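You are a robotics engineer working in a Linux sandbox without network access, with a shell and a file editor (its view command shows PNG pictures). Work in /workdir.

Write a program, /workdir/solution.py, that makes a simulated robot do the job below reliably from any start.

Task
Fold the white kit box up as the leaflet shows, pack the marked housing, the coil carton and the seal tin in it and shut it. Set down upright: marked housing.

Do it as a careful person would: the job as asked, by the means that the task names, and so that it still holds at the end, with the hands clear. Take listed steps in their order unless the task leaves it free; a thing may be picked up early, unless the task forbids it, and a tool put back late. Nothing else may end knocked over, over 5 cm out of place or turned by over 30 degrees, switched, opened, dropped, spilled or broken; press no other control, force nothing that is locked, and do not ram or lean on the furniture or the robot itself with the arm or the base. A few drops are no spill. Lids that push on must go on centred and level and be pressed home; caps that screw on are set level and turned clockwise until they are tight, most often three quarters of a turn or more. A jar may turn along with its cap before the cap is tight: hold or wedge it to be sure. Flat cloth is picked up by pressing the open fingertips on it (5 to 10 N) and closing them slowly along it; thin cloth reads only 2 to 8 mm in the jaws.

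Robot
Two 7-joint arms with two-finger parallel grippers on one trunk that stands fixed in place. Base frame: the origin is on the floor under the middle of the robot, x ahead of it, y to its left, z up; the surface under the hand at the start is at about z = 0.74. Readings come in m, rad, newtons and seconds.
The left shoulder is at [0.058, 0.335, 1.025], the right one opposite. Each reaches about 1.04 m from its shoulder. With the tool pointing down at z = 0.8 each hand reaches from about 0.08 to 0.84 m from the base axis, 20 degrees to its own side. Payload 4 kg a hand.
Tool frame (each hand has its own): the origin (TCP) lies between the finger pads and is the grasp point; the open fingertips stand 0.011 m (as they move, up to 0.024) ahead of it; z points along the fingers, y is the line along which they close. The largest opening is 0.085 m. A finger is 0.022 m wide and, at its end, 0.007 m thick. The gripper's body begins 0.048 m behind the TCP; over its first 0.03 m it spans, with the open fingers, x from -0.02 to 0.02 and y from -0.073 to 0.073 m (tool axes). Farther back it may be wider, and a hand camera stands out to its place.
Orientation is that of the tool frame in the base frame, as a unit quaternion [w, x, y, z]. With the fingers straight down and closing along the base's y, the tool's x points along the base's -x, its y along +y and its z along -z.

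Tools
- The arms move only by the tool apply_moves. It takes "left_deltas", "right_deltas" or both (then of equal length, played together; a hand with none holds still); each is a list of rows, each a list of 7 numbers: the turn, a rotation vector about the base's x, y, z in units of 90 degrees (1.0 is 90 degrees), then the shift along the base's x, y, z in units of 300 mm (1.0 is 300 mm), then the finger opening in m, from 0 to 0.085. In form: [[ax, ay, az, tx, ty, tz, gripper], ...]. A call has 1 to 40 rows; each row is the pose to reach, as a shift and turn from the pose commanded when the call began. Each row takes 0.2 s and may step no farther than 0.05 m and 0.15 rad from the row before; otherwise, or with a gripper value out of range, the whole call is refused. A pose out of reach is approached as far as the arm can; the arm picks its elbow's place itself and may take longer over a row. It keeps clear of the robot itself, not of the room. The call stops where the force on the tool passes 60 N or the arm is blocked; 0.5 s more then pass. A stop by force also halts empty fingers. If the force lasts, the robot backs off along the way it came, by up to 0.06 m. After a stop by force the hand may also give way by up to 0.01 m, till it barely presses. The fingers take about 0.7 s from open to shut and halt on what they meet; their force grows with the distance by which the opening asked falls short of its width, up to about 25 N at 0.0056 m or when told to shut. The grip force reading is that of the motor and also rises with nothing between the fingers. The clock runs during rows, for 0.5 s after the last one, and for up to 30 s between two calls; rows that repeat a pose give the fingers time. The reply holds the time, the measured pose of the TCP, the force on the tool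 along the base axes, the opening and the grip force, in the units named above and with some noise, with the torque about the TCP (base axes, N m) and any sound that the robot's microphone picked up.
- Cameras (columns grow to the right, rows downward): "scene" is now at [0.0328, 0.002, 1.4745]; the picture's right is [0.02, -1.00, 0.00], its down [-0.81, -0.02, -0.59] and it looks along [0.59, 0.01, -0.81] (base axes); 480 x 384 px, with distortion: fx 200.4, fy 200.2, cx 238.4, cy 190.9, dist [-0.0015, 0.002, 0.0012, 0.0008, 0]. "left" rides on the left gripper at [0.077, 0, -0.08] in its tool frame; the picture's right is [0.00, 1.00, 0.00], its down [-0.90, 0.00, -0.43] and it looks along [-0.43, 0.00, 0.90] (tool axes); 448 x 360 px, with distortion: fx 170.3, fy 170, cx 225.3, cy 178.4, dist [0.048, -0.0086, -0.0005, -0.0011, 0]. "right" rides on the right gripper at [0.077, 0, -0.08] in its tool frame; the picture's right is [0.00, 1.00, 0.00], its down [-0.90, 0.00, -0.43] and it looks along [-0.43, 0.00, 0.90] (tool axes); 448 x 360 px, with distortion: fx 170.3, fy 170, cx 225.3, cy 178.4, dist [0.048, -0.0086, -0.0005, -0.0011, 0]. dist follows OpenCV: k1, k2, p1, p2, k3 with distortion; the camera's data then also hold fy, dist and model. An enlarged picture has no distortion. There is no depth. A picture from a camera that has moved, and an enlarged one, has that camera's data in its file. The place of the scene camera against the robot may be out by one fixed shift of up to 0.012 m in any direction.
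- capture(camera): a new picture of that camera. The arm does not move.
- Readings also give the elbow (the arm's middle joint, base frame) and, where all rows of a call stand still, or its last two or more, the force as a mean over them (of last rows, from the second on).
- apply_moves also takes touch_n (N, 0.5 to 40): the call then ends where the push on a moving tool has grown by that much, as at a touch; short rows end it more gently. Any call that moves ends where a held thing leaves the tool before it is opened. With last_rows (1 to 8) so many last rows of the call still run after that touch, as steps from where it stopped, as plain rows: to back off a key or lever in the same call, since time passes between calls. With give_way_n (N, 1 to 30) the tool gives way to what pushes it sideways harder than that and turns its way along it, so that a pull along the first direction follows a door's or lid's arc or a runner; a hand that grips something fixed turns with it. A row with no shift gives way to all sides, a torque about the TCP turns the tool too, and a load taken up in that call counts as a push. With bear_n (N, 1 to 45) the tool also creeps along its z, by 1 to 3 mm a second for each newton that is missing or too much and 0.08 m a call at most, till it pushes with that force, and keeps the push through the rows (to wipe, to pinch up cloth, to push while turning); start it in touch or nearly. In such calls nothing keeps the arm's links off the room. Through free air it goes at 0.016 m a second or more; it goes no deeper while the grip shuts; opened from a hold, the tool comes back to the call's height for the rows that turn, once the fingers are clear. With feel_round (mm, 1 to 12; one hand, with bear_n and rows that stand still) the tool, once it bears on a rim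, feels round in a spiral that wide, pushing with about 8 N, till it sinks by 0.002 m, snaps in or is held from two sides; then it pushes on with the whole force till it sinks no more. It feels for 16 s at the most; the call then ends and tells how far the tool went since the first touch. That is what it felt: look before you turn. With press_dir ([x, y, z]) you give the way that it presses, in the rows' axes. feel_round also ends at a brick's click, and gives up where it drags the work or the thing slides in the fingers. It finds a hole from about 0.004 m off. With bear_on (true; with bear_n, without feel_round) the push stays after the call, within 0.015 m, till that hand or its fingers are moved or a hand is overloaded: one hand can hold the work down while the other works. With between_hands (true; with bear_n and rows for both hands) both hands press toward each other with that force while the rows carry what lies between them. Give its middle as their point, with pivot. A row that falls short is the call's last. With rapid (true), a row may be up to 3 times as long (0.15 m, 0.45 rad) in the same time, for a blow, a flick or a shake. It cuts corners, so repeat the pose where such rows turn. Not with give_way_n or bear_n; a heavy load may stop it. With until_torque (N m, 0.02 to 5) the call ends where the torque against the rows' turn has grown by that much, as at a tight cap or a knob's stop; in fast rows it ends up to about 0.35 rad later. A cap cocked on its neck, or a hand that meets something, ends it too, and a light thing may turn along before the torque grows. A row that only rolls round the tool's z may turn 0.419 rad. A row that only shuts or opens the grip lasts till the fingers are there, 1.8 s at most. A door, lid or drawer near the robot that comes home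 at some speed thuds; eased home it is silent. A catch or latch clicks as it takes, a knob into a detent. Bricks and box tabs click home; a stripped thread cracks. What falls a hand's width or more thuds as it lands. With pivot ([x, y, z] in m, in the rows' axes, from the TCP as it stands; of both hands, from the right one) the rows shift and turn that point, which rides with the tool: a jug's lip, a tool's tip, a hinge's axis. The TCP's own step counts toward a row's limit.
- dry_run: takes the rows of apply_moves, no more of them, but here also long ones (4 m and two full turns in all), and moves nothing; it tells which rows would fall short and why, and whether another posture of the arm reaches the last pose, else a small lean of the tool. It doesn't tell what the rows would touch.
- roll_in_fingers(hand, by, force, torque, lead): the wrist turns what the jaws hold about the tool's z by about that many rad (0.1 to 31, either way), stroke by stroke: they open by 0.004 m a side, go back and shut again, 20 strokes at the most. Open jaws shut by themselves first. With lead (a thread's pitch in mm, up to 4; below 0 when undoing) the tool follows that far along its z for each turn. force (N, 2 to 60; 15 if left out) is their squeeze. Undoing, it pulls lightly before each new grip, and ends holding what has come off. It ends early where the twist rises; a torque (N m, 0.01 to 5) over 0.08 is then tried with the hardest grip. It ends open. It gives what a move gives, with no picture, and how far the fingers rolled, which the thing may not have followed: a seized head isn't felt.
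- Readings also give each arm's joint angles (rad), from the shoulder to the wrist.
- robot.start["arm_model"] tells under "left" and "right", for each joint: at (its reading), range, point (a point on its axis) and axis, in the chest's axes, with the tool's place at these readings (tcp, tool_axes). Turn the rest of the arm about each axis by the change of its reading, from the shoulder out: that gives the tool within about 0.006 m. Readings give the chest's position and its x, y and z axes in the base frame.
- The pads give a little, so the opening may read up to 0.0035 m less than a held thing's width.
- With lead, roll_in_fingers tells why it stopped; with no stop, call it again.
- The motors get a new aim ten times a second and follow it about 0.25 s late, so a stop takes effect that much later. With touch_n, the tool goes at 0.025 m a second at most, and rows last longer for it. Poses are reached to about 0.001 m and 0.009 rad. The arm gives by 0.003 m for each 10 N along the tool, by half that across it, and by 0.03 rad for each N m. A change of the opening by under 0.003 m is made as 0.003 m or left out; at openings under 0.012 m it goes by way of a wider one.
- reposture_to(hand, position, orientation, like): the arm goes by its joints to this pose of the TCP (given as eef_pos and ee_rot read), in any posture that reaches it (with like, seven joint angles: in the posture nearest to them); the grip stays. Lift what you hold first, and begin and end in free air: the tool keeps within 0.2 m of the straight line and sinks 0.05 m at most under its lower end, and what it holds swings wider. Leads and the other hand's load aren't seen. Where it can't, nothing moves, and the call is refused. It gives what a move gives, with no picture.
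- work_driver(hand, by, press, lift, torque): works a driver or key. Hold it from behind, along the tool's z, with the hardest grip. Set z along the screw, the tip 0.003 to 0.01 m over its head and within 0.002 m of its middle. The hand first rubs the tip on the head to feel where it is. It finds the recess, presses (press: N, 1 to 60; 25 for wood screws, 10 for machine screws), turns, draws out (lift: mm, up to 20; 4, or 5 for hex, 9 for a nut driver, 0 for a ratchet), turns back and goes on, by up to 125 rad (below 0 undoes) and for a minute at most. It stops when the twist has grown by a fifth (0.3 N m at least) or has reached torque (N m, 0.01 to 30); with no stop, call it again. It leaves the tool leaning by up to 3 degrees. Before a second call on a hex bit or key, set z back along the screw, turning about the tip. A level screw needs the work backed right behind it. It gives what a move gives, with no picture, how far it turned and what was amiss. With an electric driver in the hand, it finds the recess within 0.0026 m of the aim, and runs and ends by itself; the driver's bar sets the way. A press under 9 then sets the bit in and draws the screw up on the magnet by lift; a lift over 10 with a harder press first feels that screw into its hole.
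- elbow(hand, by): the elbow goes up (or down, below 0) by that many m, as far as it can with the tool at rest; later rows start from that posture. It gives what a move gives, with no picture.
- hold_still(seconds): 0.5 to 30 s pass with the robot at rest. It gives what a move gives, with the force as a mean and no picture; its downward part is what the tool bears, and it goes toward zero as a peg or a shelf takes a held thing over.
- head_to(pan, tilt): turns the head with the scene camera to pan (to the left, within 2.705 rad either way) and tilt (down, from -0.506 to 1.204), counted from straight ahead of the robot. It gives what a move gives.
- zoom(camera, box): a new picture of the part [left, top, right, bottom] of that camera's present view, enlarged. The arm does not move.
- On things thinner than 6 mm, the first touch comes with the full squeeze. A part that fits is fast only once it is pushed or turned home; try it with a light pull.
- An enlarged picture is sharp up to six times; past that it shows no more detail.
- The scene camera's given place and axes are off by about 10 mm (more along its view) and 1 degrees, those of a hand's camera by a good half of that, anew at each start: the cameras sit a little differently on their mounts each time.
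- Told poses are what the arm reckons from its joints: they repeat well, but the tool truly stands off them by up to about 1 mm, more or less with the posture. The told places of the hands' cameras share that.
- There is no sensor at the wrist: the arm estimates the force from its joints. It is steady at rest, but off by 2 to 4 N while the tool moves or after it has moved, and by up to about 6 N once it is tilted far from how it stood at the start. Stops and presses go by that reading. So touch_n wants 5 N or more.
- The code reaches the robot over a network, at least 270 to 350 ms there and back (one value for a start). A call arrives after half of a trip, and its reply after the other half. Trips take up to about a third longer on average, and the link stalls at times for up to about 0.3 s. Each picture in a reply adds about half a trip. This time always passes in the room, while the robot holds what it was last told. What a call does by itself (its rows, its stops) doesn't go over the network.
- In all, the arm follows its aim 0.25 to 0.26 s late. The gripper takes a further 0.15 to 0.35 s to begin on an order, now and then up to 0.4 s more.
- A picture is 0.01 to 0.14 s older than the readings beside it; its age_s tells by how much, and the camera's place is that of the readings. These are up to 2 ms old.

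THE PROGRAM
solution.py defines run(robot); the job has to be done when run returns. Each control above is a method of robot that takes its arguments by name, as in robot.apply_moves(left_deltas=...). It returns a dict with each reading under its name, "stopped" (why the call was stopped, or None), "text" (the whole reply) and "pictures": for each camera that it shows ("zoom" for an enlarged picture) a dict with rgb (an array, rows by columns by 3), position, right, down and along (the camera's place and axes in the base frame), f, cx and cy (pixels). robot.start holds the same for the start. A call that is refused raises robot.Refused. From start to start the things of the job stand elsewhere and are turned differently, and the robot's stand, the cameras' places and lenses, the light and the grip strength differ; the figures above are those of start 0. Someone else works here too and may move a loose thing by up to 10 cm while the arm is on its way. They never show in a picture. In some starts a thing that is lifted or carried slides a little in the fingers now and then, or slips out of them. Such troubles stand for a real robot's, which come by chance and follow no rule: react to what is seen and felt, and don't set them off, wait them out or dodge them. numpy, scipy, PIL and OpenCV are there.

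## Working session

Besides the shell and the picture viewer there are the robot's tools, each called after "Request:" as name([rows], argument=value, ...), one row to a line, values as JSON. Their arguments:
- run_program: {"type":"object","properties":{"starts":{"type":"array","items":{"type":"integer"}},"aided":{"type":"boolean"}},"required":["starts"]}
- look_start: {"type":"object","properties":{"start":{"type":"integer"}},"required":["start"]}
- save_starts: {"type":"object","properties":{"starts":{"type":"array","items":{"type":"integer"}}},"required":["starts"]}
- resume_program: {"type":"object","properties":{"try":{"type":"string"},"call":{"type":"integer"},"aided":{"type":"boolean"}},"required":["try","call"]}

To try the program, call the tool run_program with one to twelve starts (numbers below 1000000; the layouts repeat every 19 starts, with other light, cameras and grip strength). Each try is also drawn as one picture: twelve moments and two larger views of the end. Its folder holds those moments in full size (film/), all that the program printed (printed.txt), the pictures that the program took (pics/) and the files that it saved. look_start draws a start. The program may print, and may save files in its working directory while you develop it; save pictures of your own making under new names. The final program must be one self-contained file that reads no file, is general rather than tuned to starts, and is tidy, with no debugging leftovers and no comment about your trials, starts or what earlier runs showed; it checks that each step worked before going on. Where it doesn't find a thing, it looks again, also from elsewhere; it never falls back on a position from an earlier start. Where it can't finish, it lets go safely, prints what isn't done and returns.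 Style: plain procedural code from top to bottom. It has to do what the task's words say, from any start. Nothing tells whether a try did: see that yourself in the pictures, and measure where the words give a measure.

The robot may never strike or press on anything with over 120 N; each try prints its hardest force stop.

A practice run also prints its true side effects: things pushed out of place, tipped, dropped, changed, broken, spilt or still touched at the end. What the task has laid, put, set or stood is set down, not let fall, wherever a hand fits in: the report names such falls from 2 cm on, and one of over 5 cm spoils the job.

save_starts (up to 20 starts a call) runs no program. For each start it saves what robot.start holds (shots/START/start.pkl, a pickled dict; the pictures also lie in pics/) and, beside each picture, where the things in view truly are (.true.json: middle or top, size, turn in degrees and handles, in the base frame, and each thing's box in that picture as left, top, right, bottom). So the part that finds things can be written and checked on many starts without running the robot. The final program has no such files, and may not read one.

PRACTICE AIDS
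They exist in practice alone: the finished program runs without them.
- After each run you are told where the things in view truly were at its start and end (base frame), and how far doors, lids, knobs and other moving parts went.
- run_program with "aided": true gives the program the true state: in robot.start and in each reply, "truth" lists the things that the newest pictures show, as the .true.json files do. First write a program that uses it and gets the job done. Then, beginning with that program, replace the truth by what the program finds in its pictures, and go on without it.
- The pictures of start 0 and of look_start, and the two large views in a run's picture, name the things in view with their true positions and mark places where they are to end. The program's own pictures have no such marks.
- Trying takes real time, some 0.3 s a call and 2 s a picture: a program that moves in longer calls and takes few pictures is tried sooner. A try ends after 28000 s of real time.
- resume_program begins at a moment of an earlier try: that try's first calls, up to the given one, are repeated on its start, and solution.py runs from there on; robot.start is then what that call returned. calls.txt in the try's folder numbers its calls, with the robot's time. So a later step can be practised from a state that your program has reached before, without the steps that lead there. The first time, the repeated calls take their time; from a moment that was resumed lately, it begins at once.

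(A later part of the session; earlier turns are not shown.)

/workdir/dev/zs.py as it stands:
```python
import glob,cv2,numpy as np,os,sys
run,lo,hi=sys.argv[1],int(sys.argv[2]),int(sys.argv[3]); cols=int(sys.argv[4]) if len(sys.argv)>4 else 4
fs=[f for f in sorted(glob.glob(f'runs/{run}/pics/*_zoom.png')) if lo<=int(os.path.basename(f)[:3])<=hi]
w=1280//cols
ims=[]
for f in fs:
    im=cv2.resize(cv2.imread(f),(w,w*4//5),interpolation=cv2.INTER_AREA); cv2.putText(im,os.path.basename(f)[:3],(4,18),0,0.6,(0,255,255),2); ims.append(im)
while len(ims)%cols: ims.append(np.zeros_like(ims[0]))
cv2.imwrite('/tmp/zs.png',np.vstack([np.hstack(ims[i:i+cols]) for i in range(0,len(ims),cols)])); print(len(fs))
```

View /tmp/zs.png

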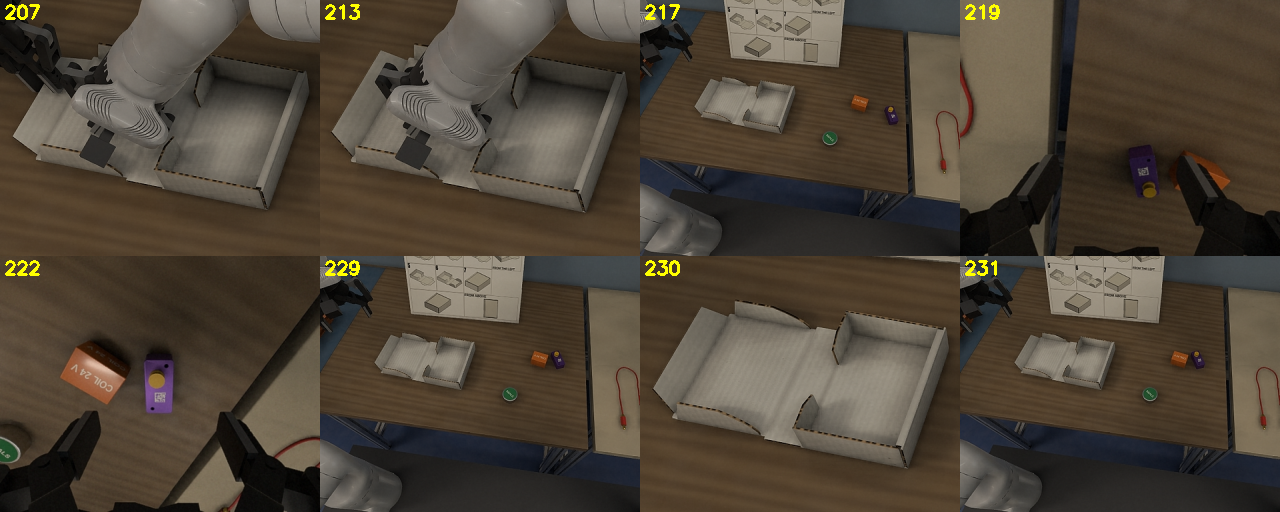

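Request:
run_program(starts=[3012,3013,3014,3015,3016,3017,3018,3019])

```text
start 3012: the program ran to its end; ended at 657 s after 279 calls; force stops 0; side effects: none; picture: runs/084_start3012/film.png
truly, at the start (base frame, m): white kit box middle [0.396, 0.129, 0.741], turned -2.0 degrees; marked housing middle [0.517, -0.022, 0.756], turned -158.0 degrees; white kit box inside top [0.396, 0.131, 0.743], turned -2.0 degrees; coil carton middle [0.625, -0.094, 0.755], turned -75.0 degrees; seal tin middle [0.287, -0.056, 0.75], turned -16.0 degrees; white kit box right lid wing middle [0.494, 0.29, 0.741], turned to 0.0 degrees (shut 90.0, open 0.0); white kit box right back ear middle [0.502, 0.208, 0.741], turned to 0.0 degrees (shut 90.0, open 0.0); white kit box lid flap middle [0.404, 0.364, 0.741], turned to 0.0 degrees (shut 90.0, open 0.0); leaflet middle [0.763, 0.189, 0.873], turned -94.0 degrees; white kit box lid middle [0.402, 0.29, 0.741], turned to -0.0 degrees (shut 90.0, open 0.0); red air hose middle [0.41, -0.335, 0.743]; white kit box back wall middle [0.399, 0.212, 0.741], turned to -0.0 degrees (shut 90.0, open 0.0); white kit box right side middle [0.499, 0.126, 0.741], turned to 0.0 degrees (shut 90.0, open 0.0); red plug middle [0.291, -0.305, 0.747], turned -90.0 degrees; white kit box left lid wing middle [0.309, 0.296, 0.741], turned to 0.0 degrees (shut 90.0, open 0.0); white kit box inner wall middle [0.391, -0.003, 0.741], turned to 0.0 degrees (shut 90.0, open 0.0)
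truly, at the end (base frame, m): white kit box middle [0.438, 0.188, 0.741], turned -1.0 degrees; marked housing middle [0.433, 0.194, 0.759], turned 89.0 degrees; white kit box inside top [0.438, 0.19, 0.743], turned -1.0 degrees; coil carton middle [0.391, 0.196, 0.758], turned -91.0 degrees; red air hose middle [0.41, -0.335, 0.743]; red plug middle [0.291, -0.365, 0.747], turned -90.0 degrees; yellow plug middle [0.291, -0.425, 0.747], turned -90.0 degrees; red plug middle [0.291, -0.305, 0.747], turned -90.0 degrees; white kit box left back ear middle [0.382, 0.248, 0.763], turned to 89.3 degrees (shut 90.0, open 0.0); white kit box back wall middle [0.44, 0.251, 0.763], turned to 87.1 degrees (shut 90.0, open 0.0); white kit box right back ear middle [0.497, 0.245, 0.763], turned to 89.3 degrees (shut 90.0, open 0.0); white kit box lid middle [0.438, 0.195, 0.785], turned to 92.8 degrees (shut 90.0, open 0.0); white kit box left lid wing middle [0.362, 0.194, 0.769], turned to 93.5 degrees (shut 90.0, open 0.0); white kit box left side middle [0.356, 0.19, 0.763], turned to 89.5 degrees (shut 90.0, open 0.0); white kit box right lid wing middle [0.514, 0.191, 0.769], turned to 93.5 degrees (shut 90.0, open 0.0); white kit box right side middle [0.52, 0.186, 0.763], turned to 89.5 degrees (shut 90.0, open 0.0)
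truly, parts that move: white kit box right lid wing turns from 90 (shut) to 0 (open) degrees: 0 at the start, 0 to 159.5 on the way, 93.5 at the end; white kit box right back ear turns from 90 (shut) to 0 (open) degrees: 0 at the start, -3.1 to 155.8 on the way, 89.3 at the end; white kit box lid flap turns from 90 (shut) to 0 (open) degrees: 0 at the start, 0 to 112 on the way, 86.6 at the end; white kit box lid turns from 90 (shut) to 0 (open) degrees: -0 at the start, -0.1 to 92.8 on the way, 92.8 at the end; white kit box back wall turns from 90 (shut) to 0 (open) degrees: -0 at the start, -0.4 to 90.6 on the way, 87.1 at the end; white kit box right side turns from 90 (shut) to 0 (open) degrees: 0 at the start, 0 to 135.9 on the way, 89.5 at the end; white kit box left lid wing turns from 90 (shut) to 0 (open) degrees: 0 at the start, 0 to 159.1 on the way, 93.5 at the end; white kit box inner wall turns from 90 (shut) to 0 (open) degrees: 0 at the start, 0 to 121.6 on the way, 86.3 at the end
The box is folded, packed and shut.

start 3013: the program ran to its end; ended at 743 s after 305 calls; force stops 0; side effects: none; picture: runs/084_start3013/film.png
truly, at the start (base frame, m): white kit box middle [0.595, 0.2, 0.741], turned 174.0 degrees; marked housing middle [0.618, -0.145, 0.756], turned 75.0 degrees; white kit box inside top [0.595, 0.198, 0.743], turned 174.0 degrees; coil carton middle [0.535, -0.207, 0.755], turned 162.0 degrees; seal tin middle [0.758, -0.102, 0.75], turned 20.0 degrees; white kit box right side middle [0.493, 0.21, 0.741], turned to 0.0 degrees (shut 90.0, open 0.0); white kit box right front ear middle [0.502, 0.295, 0.741], turned to -0.0 degrees (shut 90.0, open 0.0); white kit box right back ear middle [0.484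, 0.128, 0.741], turned to 0.0 degrees (shut 90.0, open 0.0); white kit box front wall middle [0.604, 0.282, 0.741], turned to -0.0 degrees (shut 90.0, open 0.0); white kit box wall top middle [0.607, 0.307, 0.741], turned to -0.0 degrees (shut 90.0, open 0.0); white kit box inner wall middle [0.609, 0.332, 0.741], turned to 0.0 degrees (shut 90.0, open 0.0); white kit box back wall middle [0.587, 0.117, 0.741], turned to -0.0 degrees (shut 90.0, open 0.0); white kit box right lid wing middle [0.486, 0.046, 0.741], turned to 0.0 degrees (shut 90.0, open 0.0); white kit box left side middle [0.698, 0.189, 0.741], turned to 0.0 degrees (shut 90.0, open 0.0); red plug middle [0.441, -0.405, 0.747], turned -90.0 degrees; white kit box left front ear middle [0.707, 0.274, 0.741], turned to -0.0 degrees (shut 90.0, open 0.0)
truly, at the end (base frame, m): white kit box middle [0.505, 0.146, 0.741], turned -2.0 degrees; marked housing middle [0.5, 0.154, 0.759], turned 88.0 degrees; white kit box inside top [0.505, 0.148, 0.743], turned -2.0 degrees; coil carton middle [0.461, 0.155, 0.758], turned 87.0 degrees; seal tin middle [0.545, 0.152, 0.753], turned 11.0 degrees; red plug middle [0.441, -0.405, 0.747], turned -90.0 degrees; red plug middle [0.441, -0.465, 0.747], turned -90.0 degrees; yellow plug middle [0.441, -0.525, 0.747], turned -90.0 degrees; red air hose middle [0.56, -0.435, 0.743]; white kit box left back ear middle [0.449, 0.206, 0.763], turned to 89.4 degrees (shut 90.0, open 0.0); white kit box back wall middle [0.507, 0.208, 0.763], turned to 88.7 degrees (shut 90.0, open 0.0); white kit box left lid wing middle [0.429, 0.151, 0.769], turned to 93.0 degrees (shut 90.0, open 0.0); white kit box right back ear middle [0.564, 0.203, 0.763], turned to 89.4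 degrees (shut 90.0, open 0.0); white kit box lid middle [0.505, 0.152, 0.785], turned to 90.7 degrees (shut 90.0, open 0.0); white kit box left side middle [0.423, 0.148, 0.763], turned to 88.9 degrees (shut 90.0, open 0.0); white kit box right lid wing middle [0.582, 0.147, 0.769], turned to 91.8 degrees (shut 90.0, open 0.0)
truly, parts that move: white kit box right side turns from 90 (shut) to 0 (open) degrees: 0 at the start, 0 to 136.5 on the way, 88.9 at the end; white kit box right front ear turns from 90 (shut) to 0 (open) degrees: -0 at the start, -4.3 to 156.1 on the way, 89.5 at the end; white kit box right back ear turns from 90 (shut) to 0 (open) degrees: 0 at the start, -4.3 to 155.1 on the way, 89.4 at the end; white kit box front wall turns from 90 (shut) to 0 (open) degrees: -0 at the start, -0 to 91.2 on the way, 89.3 at the end; white kit box wall top turns from 90 (shut) to 0 (open) degrees: -0 at the start, -0 to 86.6 on the way, 84.6 at the end; white kit box inner wall turns from 90 (shut) to 0 (open) degrees: 0 at the start, 0 to 123.3 on the way, 94.4 at the end; white kit box back wall turns from 90 (shut) to 0 (open) degrees: -0 at the start, -0.3 to 90.6 on the way, 88.7 at the end; white kit box right lid wing turns from 90 (shut) to 0 (open) degrees: 0 at the start, 0 to 156.6 on the way, 91.8 at the end
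The box is folded, packed and shut.

start 3014: the program ran to its end; ended at 593 s after 268 calls; force stops 0; side effects: none; picture: runs/084_start3014/film.png
truly, at the start (base frame, m): white kit box middle [0.454, 0.152, 0.741], turned -3.0 degrees; marked housing middle [0.46, -0.198, 0.756], turned 101.0 degrees; white kit box inside top [0.454, 0.153, 0.743], turned -3.0 degrees; coil carton middle [0.374, -0.121, 0.755], turned 73.0 degrees; seal tin middle [0.57, -0.195, 0.75], turned -49.0 degrees; white kit box right side middle [0.557, 0.147, 0.741], turned to 0.0 degrees (shut 90.0, open 0.0); white kit box right back ear middle [0.561, 0.229, 0.741], turned to 0.0 degrees (shut 90.0, open 0.0); white kit box back wall middle [0.458, 0.235, 0.741], turned to -0.0 degrees (shut 90.0, open 0.0); white kit box right front ear middle [0.553, 0.061, 0.741], turned to -0.0 degrees (shut 90.0, open 0.0); white kit box front wall middle [0.45, 0.068, 0.741], turned to -0.0 degrees (shut 90.0, open 0.0); white kit box right lid wing middle [0.555, 0.311, 0.741], turned to 0.0 degrees (shut 90.0, open 0.0); white kit box lid middle [0.462, 0.313, 0.741], turned to -0.0 degrees (shut 90.0, open 0.0); white kit box wall top middle [0.449, 0.044, 0.741], turned to -0.0 degrees (shut 90.0, open 0.0); white kit box left side middle [0.351, 0.157, 0.741], turned to 0.0 degrees (shut 90.0, open 0.0); white kit box left back ear middle [0.355, 0.239, 0.741], turned to 0.0 degrees (shut 90.0, open 0.0); white kit box inner wall middle [0.448, 0.019, 0.741], turned to 0.0 degrees (shut 90.0, open 0.0)
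truly, at the end (base frame, m): white kit box middle [0.471, 0.15, 0.741], turned -3.0 degrees; marked housing middle [0.466, 0.156, 0.759], turned 87.0 degrees; white kit box inside top [0.471, 0.152, 0.743], turned -3.0 degrees; coil carton middle [0.427, 0.158, 0.758], turned 87.0 degrees; seal tin middle [0.512, 0.154, 0.753], turned -55.0 degrees; red plug middle [0.341, -0.405, 0.747], turned -90.0 degrees; red air hose middle [0.46, -0.435, 0.743]; red plug middle [0.341, -0.465, 0.747], turned -90.0 degrees; yellow plug middle [0.341, -0.525, 0.747], turned -90.0 degrees; white kit box left back ear middle [0.417, 0.212, 0.763], turned to 89.3 degrees (shut 90.0, open 0.0); white kit box back wall middle [0.474, 0.213, 0.763], turned to 87.1 degrees (shut 90.0, open 0.0); white kit box right back ear middle [0.531, 0.206, 0.763], turned to 89.3 degrees (shut 90.0, open 0.0); white kit box lid middle [0.472, 0.158, 0.784], turned to 93.1 degrees (shut 90.0, open 0.0); white kit box left lid wing middle [0.395, 0.159, 0.769], turned to 93.0 degrees (shut 90.0, open 0.0); white kit box left side middle [0.39, 0.154, 0.763], turned to 89.5 degrees (shut 90.0, open 0.0); white kit box right lid wing middle [0.547, 0.151, 0.768], turned to 93.3 degrees (shut 90.0, open 0.0)
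truly, parts that move: white kit box right side turns from 90 (shut) to 0 (open) degrees: 0 at the start, 0 to 136.5 on the way, 89.6 at the end; white kit box right back ear turns from 90 (shut) to 0 (open) degrees: 0 at the start, -4.3 to 155.7 on the way, 89.3 at the end; white kit box back wall turns from 90 (shut) to 0 (open) degrees: -0 at the start, -0.4 to 90.6 on the way, 87.1 at the end; white kit box right front ear turns from 90 (shut) to 0 (open) degrees: -0 at the start, -4.3 to 153.2 on the way, 89.5 at the end; white kit box front wall turns from 90 (shut) to 0 (open) degrees: -0 at the start, -0 to 92.4 on the way, 89.3 at the end; white kit box right lid wing turns from 90 (shut) to 0 (open) degrees: 0 at the start, 0 to 159.2 on the way, 93.3 at the end; white kit box lid turns from 90 (shut) to 0 (open) degrees: -0 at the start, -0.1 to 93.1 on the way, 93.1 at the end; white kit box wall top turns from 90 (shut) to 0 (open) degrees: -0 at the start, -0 to 94.7 on the way, 92.6 at the end
The box is folded, packed and shut.

start 3015: the program ran to its end; ended at 613 s after 269 calls; force stops 0; side effects: none; picture: runs/084_start3015/film.png
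truly, at the start (base frame, m): white kit box middle [0.398, 0.152, 0.741], turned 21.0 degrees; marked housing middle [0.637, -0.066, 0.756], turned 129.0 degrees; white kit box inside top [0.397, 0.154, 0.743], turned 21.0 degrees; coil carton middle [0.49, -0.106, 0.755], turned -169.0 degrees; seal tin middle [0.405, -0.111, 0.75], turned 32.0 degrees; white kit box right side middle [0.494, 0.188, 0.741], turned to 0.0 degrees (shut 90.0, open 0.0); white kit box right front ear middle [0.524, 0.108, 0.741], turned to -0.0 degrees (shut 90.0, open 0.0); white kit box right back ear middle [0.465, 0.265, 0.741], turned to 0.0 degrees (shut 90.0, open 0.0); white kit box front wall middle [0.427, 0.074, 0.741], turned to -0.0 degrees (shut 90.0, open 0.0); white kit box wall top middle [0.436, 0.051, 0.741], turned to -0.0 degrees (shut 90.0, open 0.0); white kit box back wall middle [0.368, 0.23, 0.741], turned to -0.0 degrees (shut 90.0, open 0.0); white kit box inner wall middle [0.444, 0.028, 0.741], turned to 0.0 degrees (shut 90.0, open 0.0); leaflet middle [0.773, 0.239, 0.873], turned -87.0 degrees; white kit box right lid wing middle [0.427, 0.338, 0.741], turned to 0.0 degrees (shut 90.0, open 0.0); white kit box lid middle [0.341, 0.303, 0.741], turned to -0.0 degrees (shut 90.0, open 0.0); white kit box left side middle [0.301, 0.116, 0.741], turned to 0.0 degrees (shut 90.0, open 0.0)
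truly, at the end (base frame, m): white kit box middle [0.463, 0.169, 0.741], turned 1.0 degrees; marked housing middle [0.457, 0.175, 0.759], turned 90.0 degrees; white kit box inside top [0.463, 0.171, 0.743], turned 1.0 degrees; coil carton middle [0.42, 0.176, 0.758], turned -89.0 degrees; seal tin middle [0.504, 0.177, 0.753], turned 11.0 degrees; red plug middle [0.341, -0.355, 0.747], turned -90.0 degrees; red plug middle [0.341, -0.415, 0.747], turned -90.0 degrees; red air hose middle [0.46, -0.385, 0.743]; yellow plug middle [0.341, -0.475, 0.747], turned -90.0 degrees; white kit box back wall middle [0.462, 0.232, 0.763], turned to 87.0 degrees (shut 90.0, open 0.0); white kit box right back ear middle [0.519, 0.229, 0.763], turned to 89.3 degrees (shut 90.0, open 0.0); white kit box lid middle [0.463, 0.176, 0.784], turned to 93.0 degrees (shut 90.0, open 0.0); white kit box left lid wing middle [0.386, 0.173, 0.769], turned to 92.9 degrees (shut 90.0, open 0.0); white kit box left side middle [0.381, 0.168, 0.763], turned to 89.5 degrees (shut 90.0, open 0.0); white kit box right lid wing middle [0.539, 0.175, 0.769], turned to 92.4 degrees (shut 90.0, open 0.0); white kit box right side middle [0.544, 0.171, 0.763], turned to 89.5 degrees (shut 90.0, open 0.0)
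truly, parts that move: white kit box right side turns from 90 (shut) to 0 (open) degrees: 0 at the start, 0 to 137.7 on the way, 89.5 at the end; white kit box right front ear turns from 90 (shut) to 0 (open) degrees: -0 at the start, -6.8 to 156.3 on the way, 89.5 at the end; white kit box right back ear turns from 90 (shut) to 0 (open) degrees: 0 at the start, -6.8 to 154.3 on the way, 89.3 at the end; white kit box front wall turns from 90 (shut) to 0 (open) degrees: -0 at the start, -0 to 91.2 on the way, 89.3 at the end; white kit box wall top turns from 90 (shut) to 0 (open) degrees: -0 at the start, -0 to 94.5 on the way, 92.4 at the end; white kit box back wall turns from 90 (shut) to 0 (open) degrees: -0 at the start, -0.5 to 90.6 on the way, 87 at the end; white kit box inner wall turns from 90 (shut) to 0 (open) degrees: 0 at the start, 0 to 121.9 on the way, 86.7 at the end; white kit box right lid wing turns from 90 (shut) to 0 (open) degrees: 0 at the start, 0 to 157.8 on the way, 92.4 at the end
The box is folded, packed and shut.

start 3016: the program ran to its end; ended at 597 s after 269 calls; force stops 0; side effects: none; picture: runs/084_start3016/film.png
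truly, at the start (base frame, m): white kit box middle [0.363, 0.138, 0.741], turned -11.0 degrees; marked housing middle [0.266, -0.067, 0.756], turned -124.0 degrees; white kit box inside top [0.364, 0.14, 0.743], turned -11.0 degrees; coil carton middle [0.356, -0.143, 0.755], turned -89.0 degrees; seal tin middle [0.5, -0.079, 0.75], turned -103.0 degrees; white kit box right lid wing middle [0.486, 0.281, 0.741], turned to 0.0 degrees (shut 90.0, open 0.0); white kit box right back ear middle [0.48, 0.199, 0.741], turned to 0.0 degrees (shut 90.0, open 0.0); white kit box lid middle [0.395, 0.296, 0.741], turned to -0.0 degrees (shut 90.0, open 0.0); white kit box back wall middle [0.379, 0.22, 0.741], turned to -0.0 degrees (shut 90.0, open 0.0); white kit box lid flap middle [0.409, 0.368, 0.741], turned to 0.0 degrees (shut 90.0, open 0.0); white kit box right side middle [0.464, 0.118, 0.741], turned to 0.0 degrees (shut 90.0, open 0.0); white kit box left lid wing middle [0.304, 0.317, 0.741], turned to 0.0 degrees (shut 90.0, open 0.0); leaflet middle [0.711, 0.122, 0.873], turned -98.0 degrees; red air hose middle [0.41, -0.435, 0.743]; white kit box left back ear middle [0.278, 0.239, 0.741], turned to 0.0 degrees (shut 90.0, open 0.0); white kit box left side middle [0.262, 0.158, 0.741], turned to 0.0 degrees (shut 90.0, open 0.0)
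truly, at the end (base frame, m): white kit box middle [0.427, 0.143, 0.741], turned -4.0 degrees; marked housing middle [0.422, 0.146, 0.759], turned -94.0 degrees; white kit box inside top [0.427, 0.144, 0.743], turned -4.0 degrees; coil carton middle [0.38, 0.15, 0.758], turned -94.0 degrees; seal tin middle [0.467, 0.144, 0.753], turned -125.0 degrees; red air hose middle [0.41, -0.435, 0.743]; red plug middle [0.291, -0.405, 0.747], turned -90.0 degrees; red plug middle [0.291, -0.465, 0.747], turned -90.0 degrees; yellow plug middle [0.291, -0.525, 0.747], turned -90.0 degrees; white kit box left back ear middle [0.374, 0.205, 0.763], turned to 89.3 degrees (shut 90.0, open 0.0); white kit box back wall middle [0.431, 0.205, 0.763], turned to 87.1 degrees (shut 90.0, open 0.0); white kit box right back ear middle [0.488, 0.197, 0.763], turned to 89.3 degrees (shut 90.0, open 0.0); white kit box lid middle [0.427, 0.15, 0.784], turned to 93.3 degrees (shut 90.0, open 0.0); white kit box left lid wing middle [0.351, 0.153, 0.768], turned to 92.3 degrees (shut 90.0, open 0.0); white kit box left side middle [0.345, 0.149, 0.763], turned to 89.5 degrees (shut 90.0, open 0.0); white kit box right lid wing middle [0.503, 0.141, 0.768], turned to 92.1 degrees (shut 90.0, open 0.0)
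truly, parts that move: white kit box right lid wing turns from 90 (shut) to 0 (open) degrees: 0 at the start, 0 to 156.9 on the way, 92.1 at the end; white kit box right back ear turns from 90 (shut) to 0 (open) degrees: 0 at the start, -2.5 to 154.6 on the way, 89.3 at the end; white kit box lid turns from 90 (shut) to 0 (open) degrees: -0 at the start, -0.1 to 93.3 on the way, 93.3 at the end; white kit box back wall turns from 90 (shut) to 0 (open) degrees: -0 at the start, -0.5 to 90.6 on the way, 87.1 at the end; white kit box lid flap turns from 90 (shut) to 0 (open) degrees: 0 at the start, 0 to 109.3 on the way, 86.2 at the end; white kit box right side turns from 90 (shut) to 0 (open) degrees: 0 at the start, 0 to 135.6 on the way, 89.5 at the end; white kit box left lid wing turns from 90 (shut) to 0 (open) degrees: 0 at the start, 0 to 157 on the way, 92.3 at the end; white kit box left back ear turns from 90 (shut) to 0 (open) degrees: 0 at the start, -6.5 to 152.9 on the way, 89.3 at the end
The box is folded, packed and shut.

start 3017: the program ran to its end; ended at 625 s after 277 calls; force stops 0; side effects: none; picture: runs/084_start3017/film.png
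truly, at the start (base frame, m): white kit box middle [0.504, 0.144, 0.741], turned -15.0 degrees; marked housing middle [0.576, -0.134, 0.756], turned 166.0 degrees; white kit box inside top [0.504, 0.146, 0.743], turned -15.0 degrees; coil carton middle [0.414, -0.126, 0.755], turned -100.0 degrees; seal tin middle [0.707, -0.069, 0.75], turned 133.0 degrees; white kit box left side middle [0.404, 0.17, 0.741], turned to 0.0 degrees (shut 90.0, open 0.0); white kit box left back ear middle [0.426, 0.25, 0.741], turned to 0.0 degrees (shut 90.0, open 0.0); white kit box left front ear middle [0.382, 0.088, 0.741], turned to -0.0 degrees (shut 90.0, open 0.0); white kit box back wall middle [0.525, 0.224, 0.741], turned to -0.0 degrees (shut 90.0, open 0.0); white kit box front wall middle [0.483, 0.063, 0.741], turned to -0.0 degrees (shut 90.0, open 0.0); white kit box left lid wing middle [0.456, 0.326, 0.741], turned to 0.0 degrees (shut 90.0, open 0.0); white kit box wall top middle [0.476, 0.039, 0.741], turned to -0.0 degrees (shut 90.0, open 0.0); white kit box lid middle [0.545, 0.3, 0.741], turned to -0.0 degrees (shut 90.0, open 0.0); white kit box inner wall middle [0.47, 0.016, 0.741], turned to 0.0 degrees (shut 90.0, open 0.0); white kit box right side middle [0.604, 0.117, 0.741], turned to 0.0 degrees (shut 90.0, open 0.0); white kit box right back ear middle [0.624, 0.197, 0.741], turned to 0.0 degrees (shut 90.0, open 0.0)
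truly, at the end (base frame, m): white kit box middle [0.508, 0.147, 0.741], turned -3.0 degrees; marked housing middle [0.503, 0.153, 0.759], turned 87.0 degrees; white kit box inside top [0.508, 0.149, 0.743], turned -3.0 degrees; coil carton middle [0.463, 0.156, 0.758], turned -93.0 degrees; red plug middle [0.441, -0.405, 0.747], turned -90.0 degrees; red plug middle [0.441, -0.465, 0.747], turned -90.0 degrees; yellow plug middle [0.441, -0.525, 0.747], turned -90.0 degrees; red air hose middle [0.56, -0.435, 0.743]; white kit box left back ear middle [0.454, 0.209, 0.763], turned to 89.3 degrees (shut 90.0, open 0.0); white kit box back wall middle [0.512, 0.209, 0.763], turned to 87.0 degrees (shut 90.0, open 0.0); white kit box left lid wing middle [0.432, 0.156, 0.769], turned to 92.2 degrees (shut 90.0, open 0.0); white kit box lid middle [0.508, 0.154, 0.785], turned to 92.6 degrees (shut 90.0, open 0.0); white kit box left side middle [0.426, 0.152, 0.763], turned to 89.6 degrees (shut 90.0, open 0.0); white kit box right back ear middle [0.569, 0.202, 0.763], turned to 89.3 degrees (shut 90.0, open 0.0); white kit box right lid wing middle [0.584, 0.147, 0.769], turned to 92.4 degrees (shut 90.0, open 0.0); white kit box right side middle [0.589, 0.142, 0.763], turned to 89.6 degrees (shut 90.0, open 0.0)
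truly, parts that move: white kit box left side turns from 90 (shut) to 0 (open) degrees: 0 at the start, 0 to 137.6 on the way, 89.6 at the end; white kit box left back ear turns from 90 (shut) to 0 (open) degrees: 0 at the start, -6.7 to 152.4 on the way, 89.3 at the end; white kit box left front ear turns from 90 (shut) to 0 (open) degrees: -0 at the start, -6.8 to 153.1 on the way, 89.5 at the end; white kit box back wall turns from 90 (shut) to 0 (open) degrees: -0 at the start, -0.3 to 90.6 on the way, 87 at the end; white kit box front wall turns from 90 (shut) to 0 (open) degrees: -0 at the start, -0 to 91.7 on the way, 89.3 at the end; white kit box left lid wing turns from 90 (shut) to 0 (open) degrees: 0 at the start, 0 to 157.2 on the way, 92.2 at the end; white kit box wall top turns from 90 (shut) to 0 (open) degrees: -0 at the start, -0 to 95.4 on the way, 93.3 at the end; white kit box lid turns from 90 (shut) to 0 (open) degrees: -0 at the start, -0.2 to 92.6 on the way, 92.6 at the end
The box is folded, packed and shut.

start 3018: the program ran to its end; ended at 656 s after 283 calls; force stops 0; side effects: none; picture: runs/084_start3018/film.png
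truly, at the start (base frame, m): white kit box middle [0.393, 0.183, 0.741], turned 24.0 degrees; marked housing middle [0.458, -0.136, 0.756], turned -149.0 degrees; white kit box inside top [0.393, 0.184, 0.743], turned 24.0 degrees; coil carton middle [0.315, -0.153, 0.755], turned -74.0 degrees; seal tin middle [0.46, -0.035, 0.75], turned -164.0 degrees; white kit box right side middle [0.488, 0.224, 0.741], turned to 0.0 degrees (shut 90.0, open 0.0); white kit box right back ear middle [0.454, 0.3, 0.741], turned to 0.0 degrees (shut 90.0, open 0.0); white kit box right front ear middle [0.522, 0.146, 0.741], turned to -0.0 degrees (shut 90.0, open 0.0); white kit box back wall middle [0.36, 0.259, 0.741], turned to -0.0 degrees (shut 90.0, open 0.0); white kit box right lid wing middle [0.412, 0.37, 0.741], turned to 0.0 degrees (shut 90.0, open 0.0); white kit box front wall middle [0.427, 0.106, 0.741], turned to -0.0 degrees (shut 90.0, open 0.0); white kit box wall top middle [0.437, 0.084, 0.741], turned to -0.0 degrees (shut 90.0, open 0.0); white kit box lid middle [0.328, 0.33, 0.741], turned to -0.0 degrees (shut 90.0, open 0.0); white kit box inner wall middle [0.447, 0.061, 0.741], turned to 0.0 degrees (shut 90.0, open 0.0); white kit box left side middle [0.299, 0.141, 0.741], turned to 0.0 degrees (shut 90.0, open 0.0); white kit box left back ear middle [0.266, 0.217, 0.741], turned to 0.0 degrees (shut 90.0, open 0.0)
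truly, at the end (base frame, m): white kit box middle [0.47, 0.239, 0.741], turned -1.0 degrees; marked housing middle [0.464, 0.248, 0.759], turned -91.0 degrees; white kit box inside top [0.47, 0.241, 0.743], turned -1.0 degrees; coil carton middle [0.425, 0.249, 0.758], turned -91.0 degrees; seal tin middle [0.512, 0.247, 0.753], turned -170.0 degrees; red plug middle [0.341, -0.405, 0.747], turned -90.0 degrees; red air hose middle [0.46, -0.435, 0.743]; red plug middle [0.341, -0.465, 0.747], turned -90.0 degrees; white kit box left back ear middle [0.413, 0.298, 0.763], turned to 89.3 degrees (shut 90.0, open 0.0); white kit box back wall middle [0.47, 0.302, 0.763], turned to 87.1 degrees (shut 90.0, open 0.0); yellow plug middle [0.341, -0.525, 0.747], turned -90.0 degrees; white kit box lid middle [0.47, 0.246, 0.784], turned to 93.1 degrees (shut 90.0, open 0.0); white kit box right back ear middle [0.528, 0.297, 0.763], turned to 89.3 degrees (shut 90.0, open 0.0); white kit box left lid wing middle [0.394, 0.244, 0.769], turned to 93.7 degrees (shut 90.0, open 0.0); white kit box left side middle [0.388, 0.24, 0.763], turned to 89.5 degrees (shut 90.0, open 0.0); white kit box right lid wing middle [0.547, 0.243, 0.768], turned to 90.6 degrees (shut 90.0, open 0.0)
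truly, parts that move: white kit box right side turns from 90 (shut) to 0 (open) degrees: 0 at the start, 0 to 136.1 on the way, 89.5 at the end; white kit box right back ear turns from 90 (shut) to 0 (open) degrees: 0 at the start, -3.5 to 156.1 on the way, 89.3 at the end; white kit box right front ear turns from 90 (shut) to 0 (open) degrees: -0 at the start, -3.5 to 154.6 on the way, 89.5 at the end; white kit box back wall turns from 90 (shut) to 0 (open) degrees: -0 at the start, -0.5 to 90.6 on the way, 87.1 at the end; white kit box right lid wing turns from 90 (shut) to 0 (open) degrees: 0 at the start, 0 to 154.5 on the way, 90.6 at the end; white kit box front wall turns from 90 (shut) to 0 (open) degrees: -0 at the start, -0 to 91.2 on the way, 89.3 at the end; white kit box wall top turns from 90 (shut) to 0 (open) degrees: -0 at the start, -0 to 94.3 on the way, 91.9 at the end; white kit box lid turns from 90 (shut) to 0 (open) degrees: -0 at the start, -0.1 to 93.1 on the way, 93.1 at the end
Could not pack the seal tin: the seal tin is not in the fingers.
The box is folded, packed and shut.

start 3019: the program ran to its end; ended at 623 s after 274 calls; force stops 0; side effects: none; picture: runs/084_start3019/film.png
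truly, at the start (base frame, m): white kit box middle [0.437, 0.082, 0.741], turned 18.0 degrees; marked housing middle [0.539, -0.159, 0.756], turned 108.0 degrees; white kit box inside top [0.436, 0.084, 0.743], turned 18.0 degrees; coil carton middle [0.449, -0.184, 0.755], turned -101.0 degrees; seal tin middle [0.314, -0.163, 0.75], turned -126.0 degrees; white kit box right side middle [0.535, 0.114, 0.741], turned to 0.0 degrees (shut 90.0, open 0.0); white kit box right back ear middle [0.509, 0.193, 0.741], turned to 0.0 degrees (shut 90.0, open 0.0); red air hose middle [0.46, -0.435, 0.743]; white kit box back wall middle [0.411, 0.161, 0.741], turned to -0.0 degrees (shut 90.0, open 0.0); white kit box right front ear middle [0.561, 0.033, 0.741], turned to -0.0 degrees (shut 90.0, open 0.0); leaflet middle [0.759, 0.083, 0.873], turned -96.0 degrees; white kit box right lid wing middle [0.474, 0.267, 0.741], turned to 0.0 degrees (shut 90.0, open 0.0); red plug middle [0.341, -0.405, 0.747], turned -90.0 degrees; white kit box front wall middle [0.463, 0.003, 0.741], turned to -0.0 degrees (shut 90.0, open 0.0); white kit box lid middle [0.387, 0.236, 0.741], turned to -0.0 degrees (shut 90.0, open 0.0); white kit box wall top middle [0.47, -0.021, 0.741], turned to -0.0 degrees (shut 90.0, open 0.0)
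truly, at the end (base frame, m): white kit box middle [0.473, 0.142, 0.741], turned -2.0 degrees; marked housing middle [0.468, 0.146, 0.759], turned 88.0 degrees; white kit box inside top [0.473, 0.144, 0.743], turned -2.0 degrees; coil carton middle [0.428, 0.149, 0.758], turned -92.0 degrees; seal tin middle [0.512, 0.146, 0.753], turned -151.0 degrees; red plug middle [0.341, -0.405, 0.747], turned -90.0 degrees; red air hose middle [0.46, -0.435, 0.743]; red plug middle [0.341, -0.465, 0.747], turned -90.0 degrees; yellow plug middle [0.341, -0.525, 0.747], turned -90.0 degrees; white kit box left back ear middle [0.418, 0.203, 0.763], turned to 89.3 degrees (shut 90.0, open 0.0); white kit box back wall middle [0.476, 0.205, 0.763], turned to 87.0 degrees (shut 90.0, open 0.0); white kit box right back ear middle [0.533, 0.198, 0.763], turned to 89.3 degrees (shut 90.0, open 0.0); white kit box lid middle [0.473, 0.149, 0.785], turned to 92.9 degrees (shut 90.0, open 0.0); white kit box left lid wing middle [0.397, 0.15, 0.769], turned to 91.5 degrees (shut 90.0, open 0.0); white kit box left side middle [0.391, 0.146, 0.763], turned to 89.5 degrees (shut 90.0, open 0.0); white kit box right lid wing middle [0.549, 0.144, 0.769], turned to 92.8 degrees (shut 90.0, open 0.0)
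truly, parts that move: white kit box right side turns from 90 (shut) to 0 (open) degrees: 0 at the start, 0 to 135.7 on the way, 89.5 at the end; white kit box right back ear turns from 90 (shut) to 0 (open) degrees: 0 at the start, -2.8 to 155.6 on the way, 89.3 at the end; white kit box back wall turns from 90 (shut) to 0 (open) degrees: -0 at the start, -0.3 to 90.6 on the way, 87 at the end; white kit box right front ear turns from 90 (shut) to 0 (open) degrees: -0 at the start, -2.8 to 155.7 on the way, 89.5 at the end; white kit box right lid wing turns from 90 (shut) to 0 (open) degrees: 0 at the start, 0 to 158.8 on the way, 92.8 at the end; white kit box front wall turns from 90 (shut) to 0 (open) degrees: -0 at the start, -0 to 92.2 on the way, 89.3 at the end; white kit box lid turns from 90 (shut) to 0 (open) degrees: -0 at the start, -0.1 to 92.9 on the way, 92.9 at the end; white kit box wall top turns from 90 (shut) to 0 (open) degrees: -0 at the start, -0 to 94.5 on the way, 92.2 at the end
The box is folded, packed and shut.
```

```bash
cd /workdir && python3 - <<'E'
import glob
from PIL import Image, ImageDraw
ds=sorted(glob.glob('runs/084_start*'), key=lambda d:int(d.split('start')[1]))
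W,H=280,224
sheet=Image.new('RGB',(4*W,4*H))
for i,d in enumerate(ds):
    z=sorted(glob.glob(d+'/pics/*zoom*.png'))
    for k,f in enumerate((z[-4],z[-1])):
        im=Image.open(f).convert('RGB').resize((W,H)); ImageDraw.Draw(im).text((4,4),d.split('start')[1],fill=(255,255,0))
        sheet.paste(im,((i%2*2+k)*W,i//2*H))
sheet.save('/tmp/ends.png')
E
python3 dev/zs.py 084_start3018 258 285 5; cmp solution.py dev/clean_083.py && cmp solution.py runs/084_start3019/solution.py && echo same; grep -nE "open\(|pickle|truth|state\(|log\(|TODO" solution.py; wc -l solution.py
```

```text
9
same
1455 solution.py
```

View /tmp/ends.png

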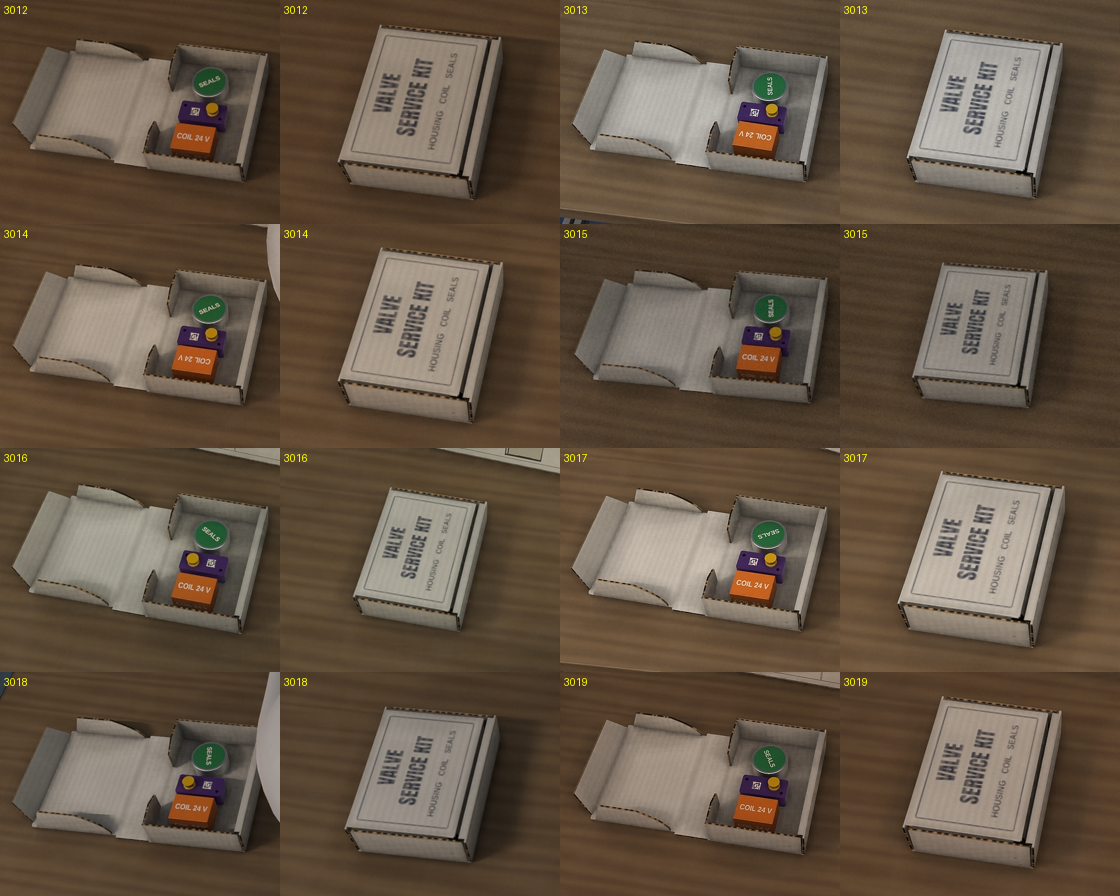

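View /tmp/zs.png

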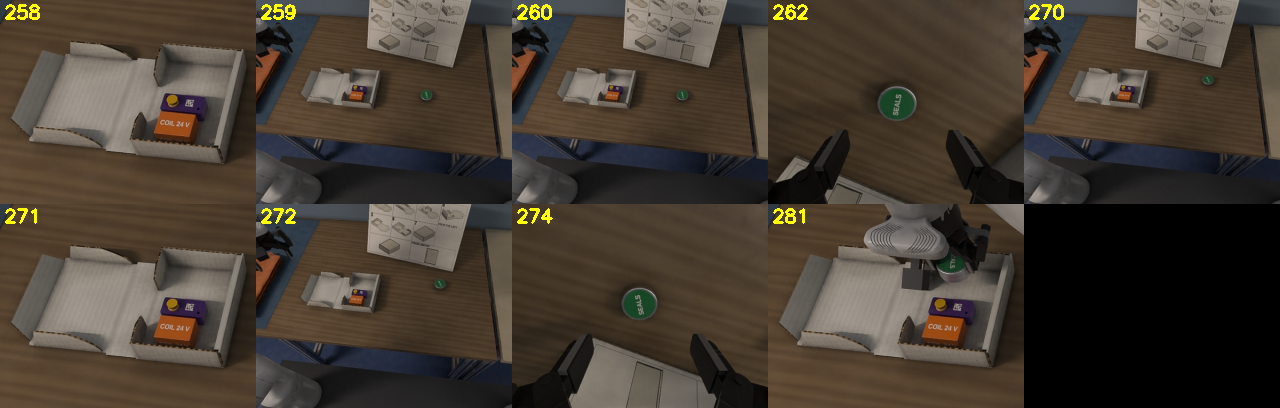

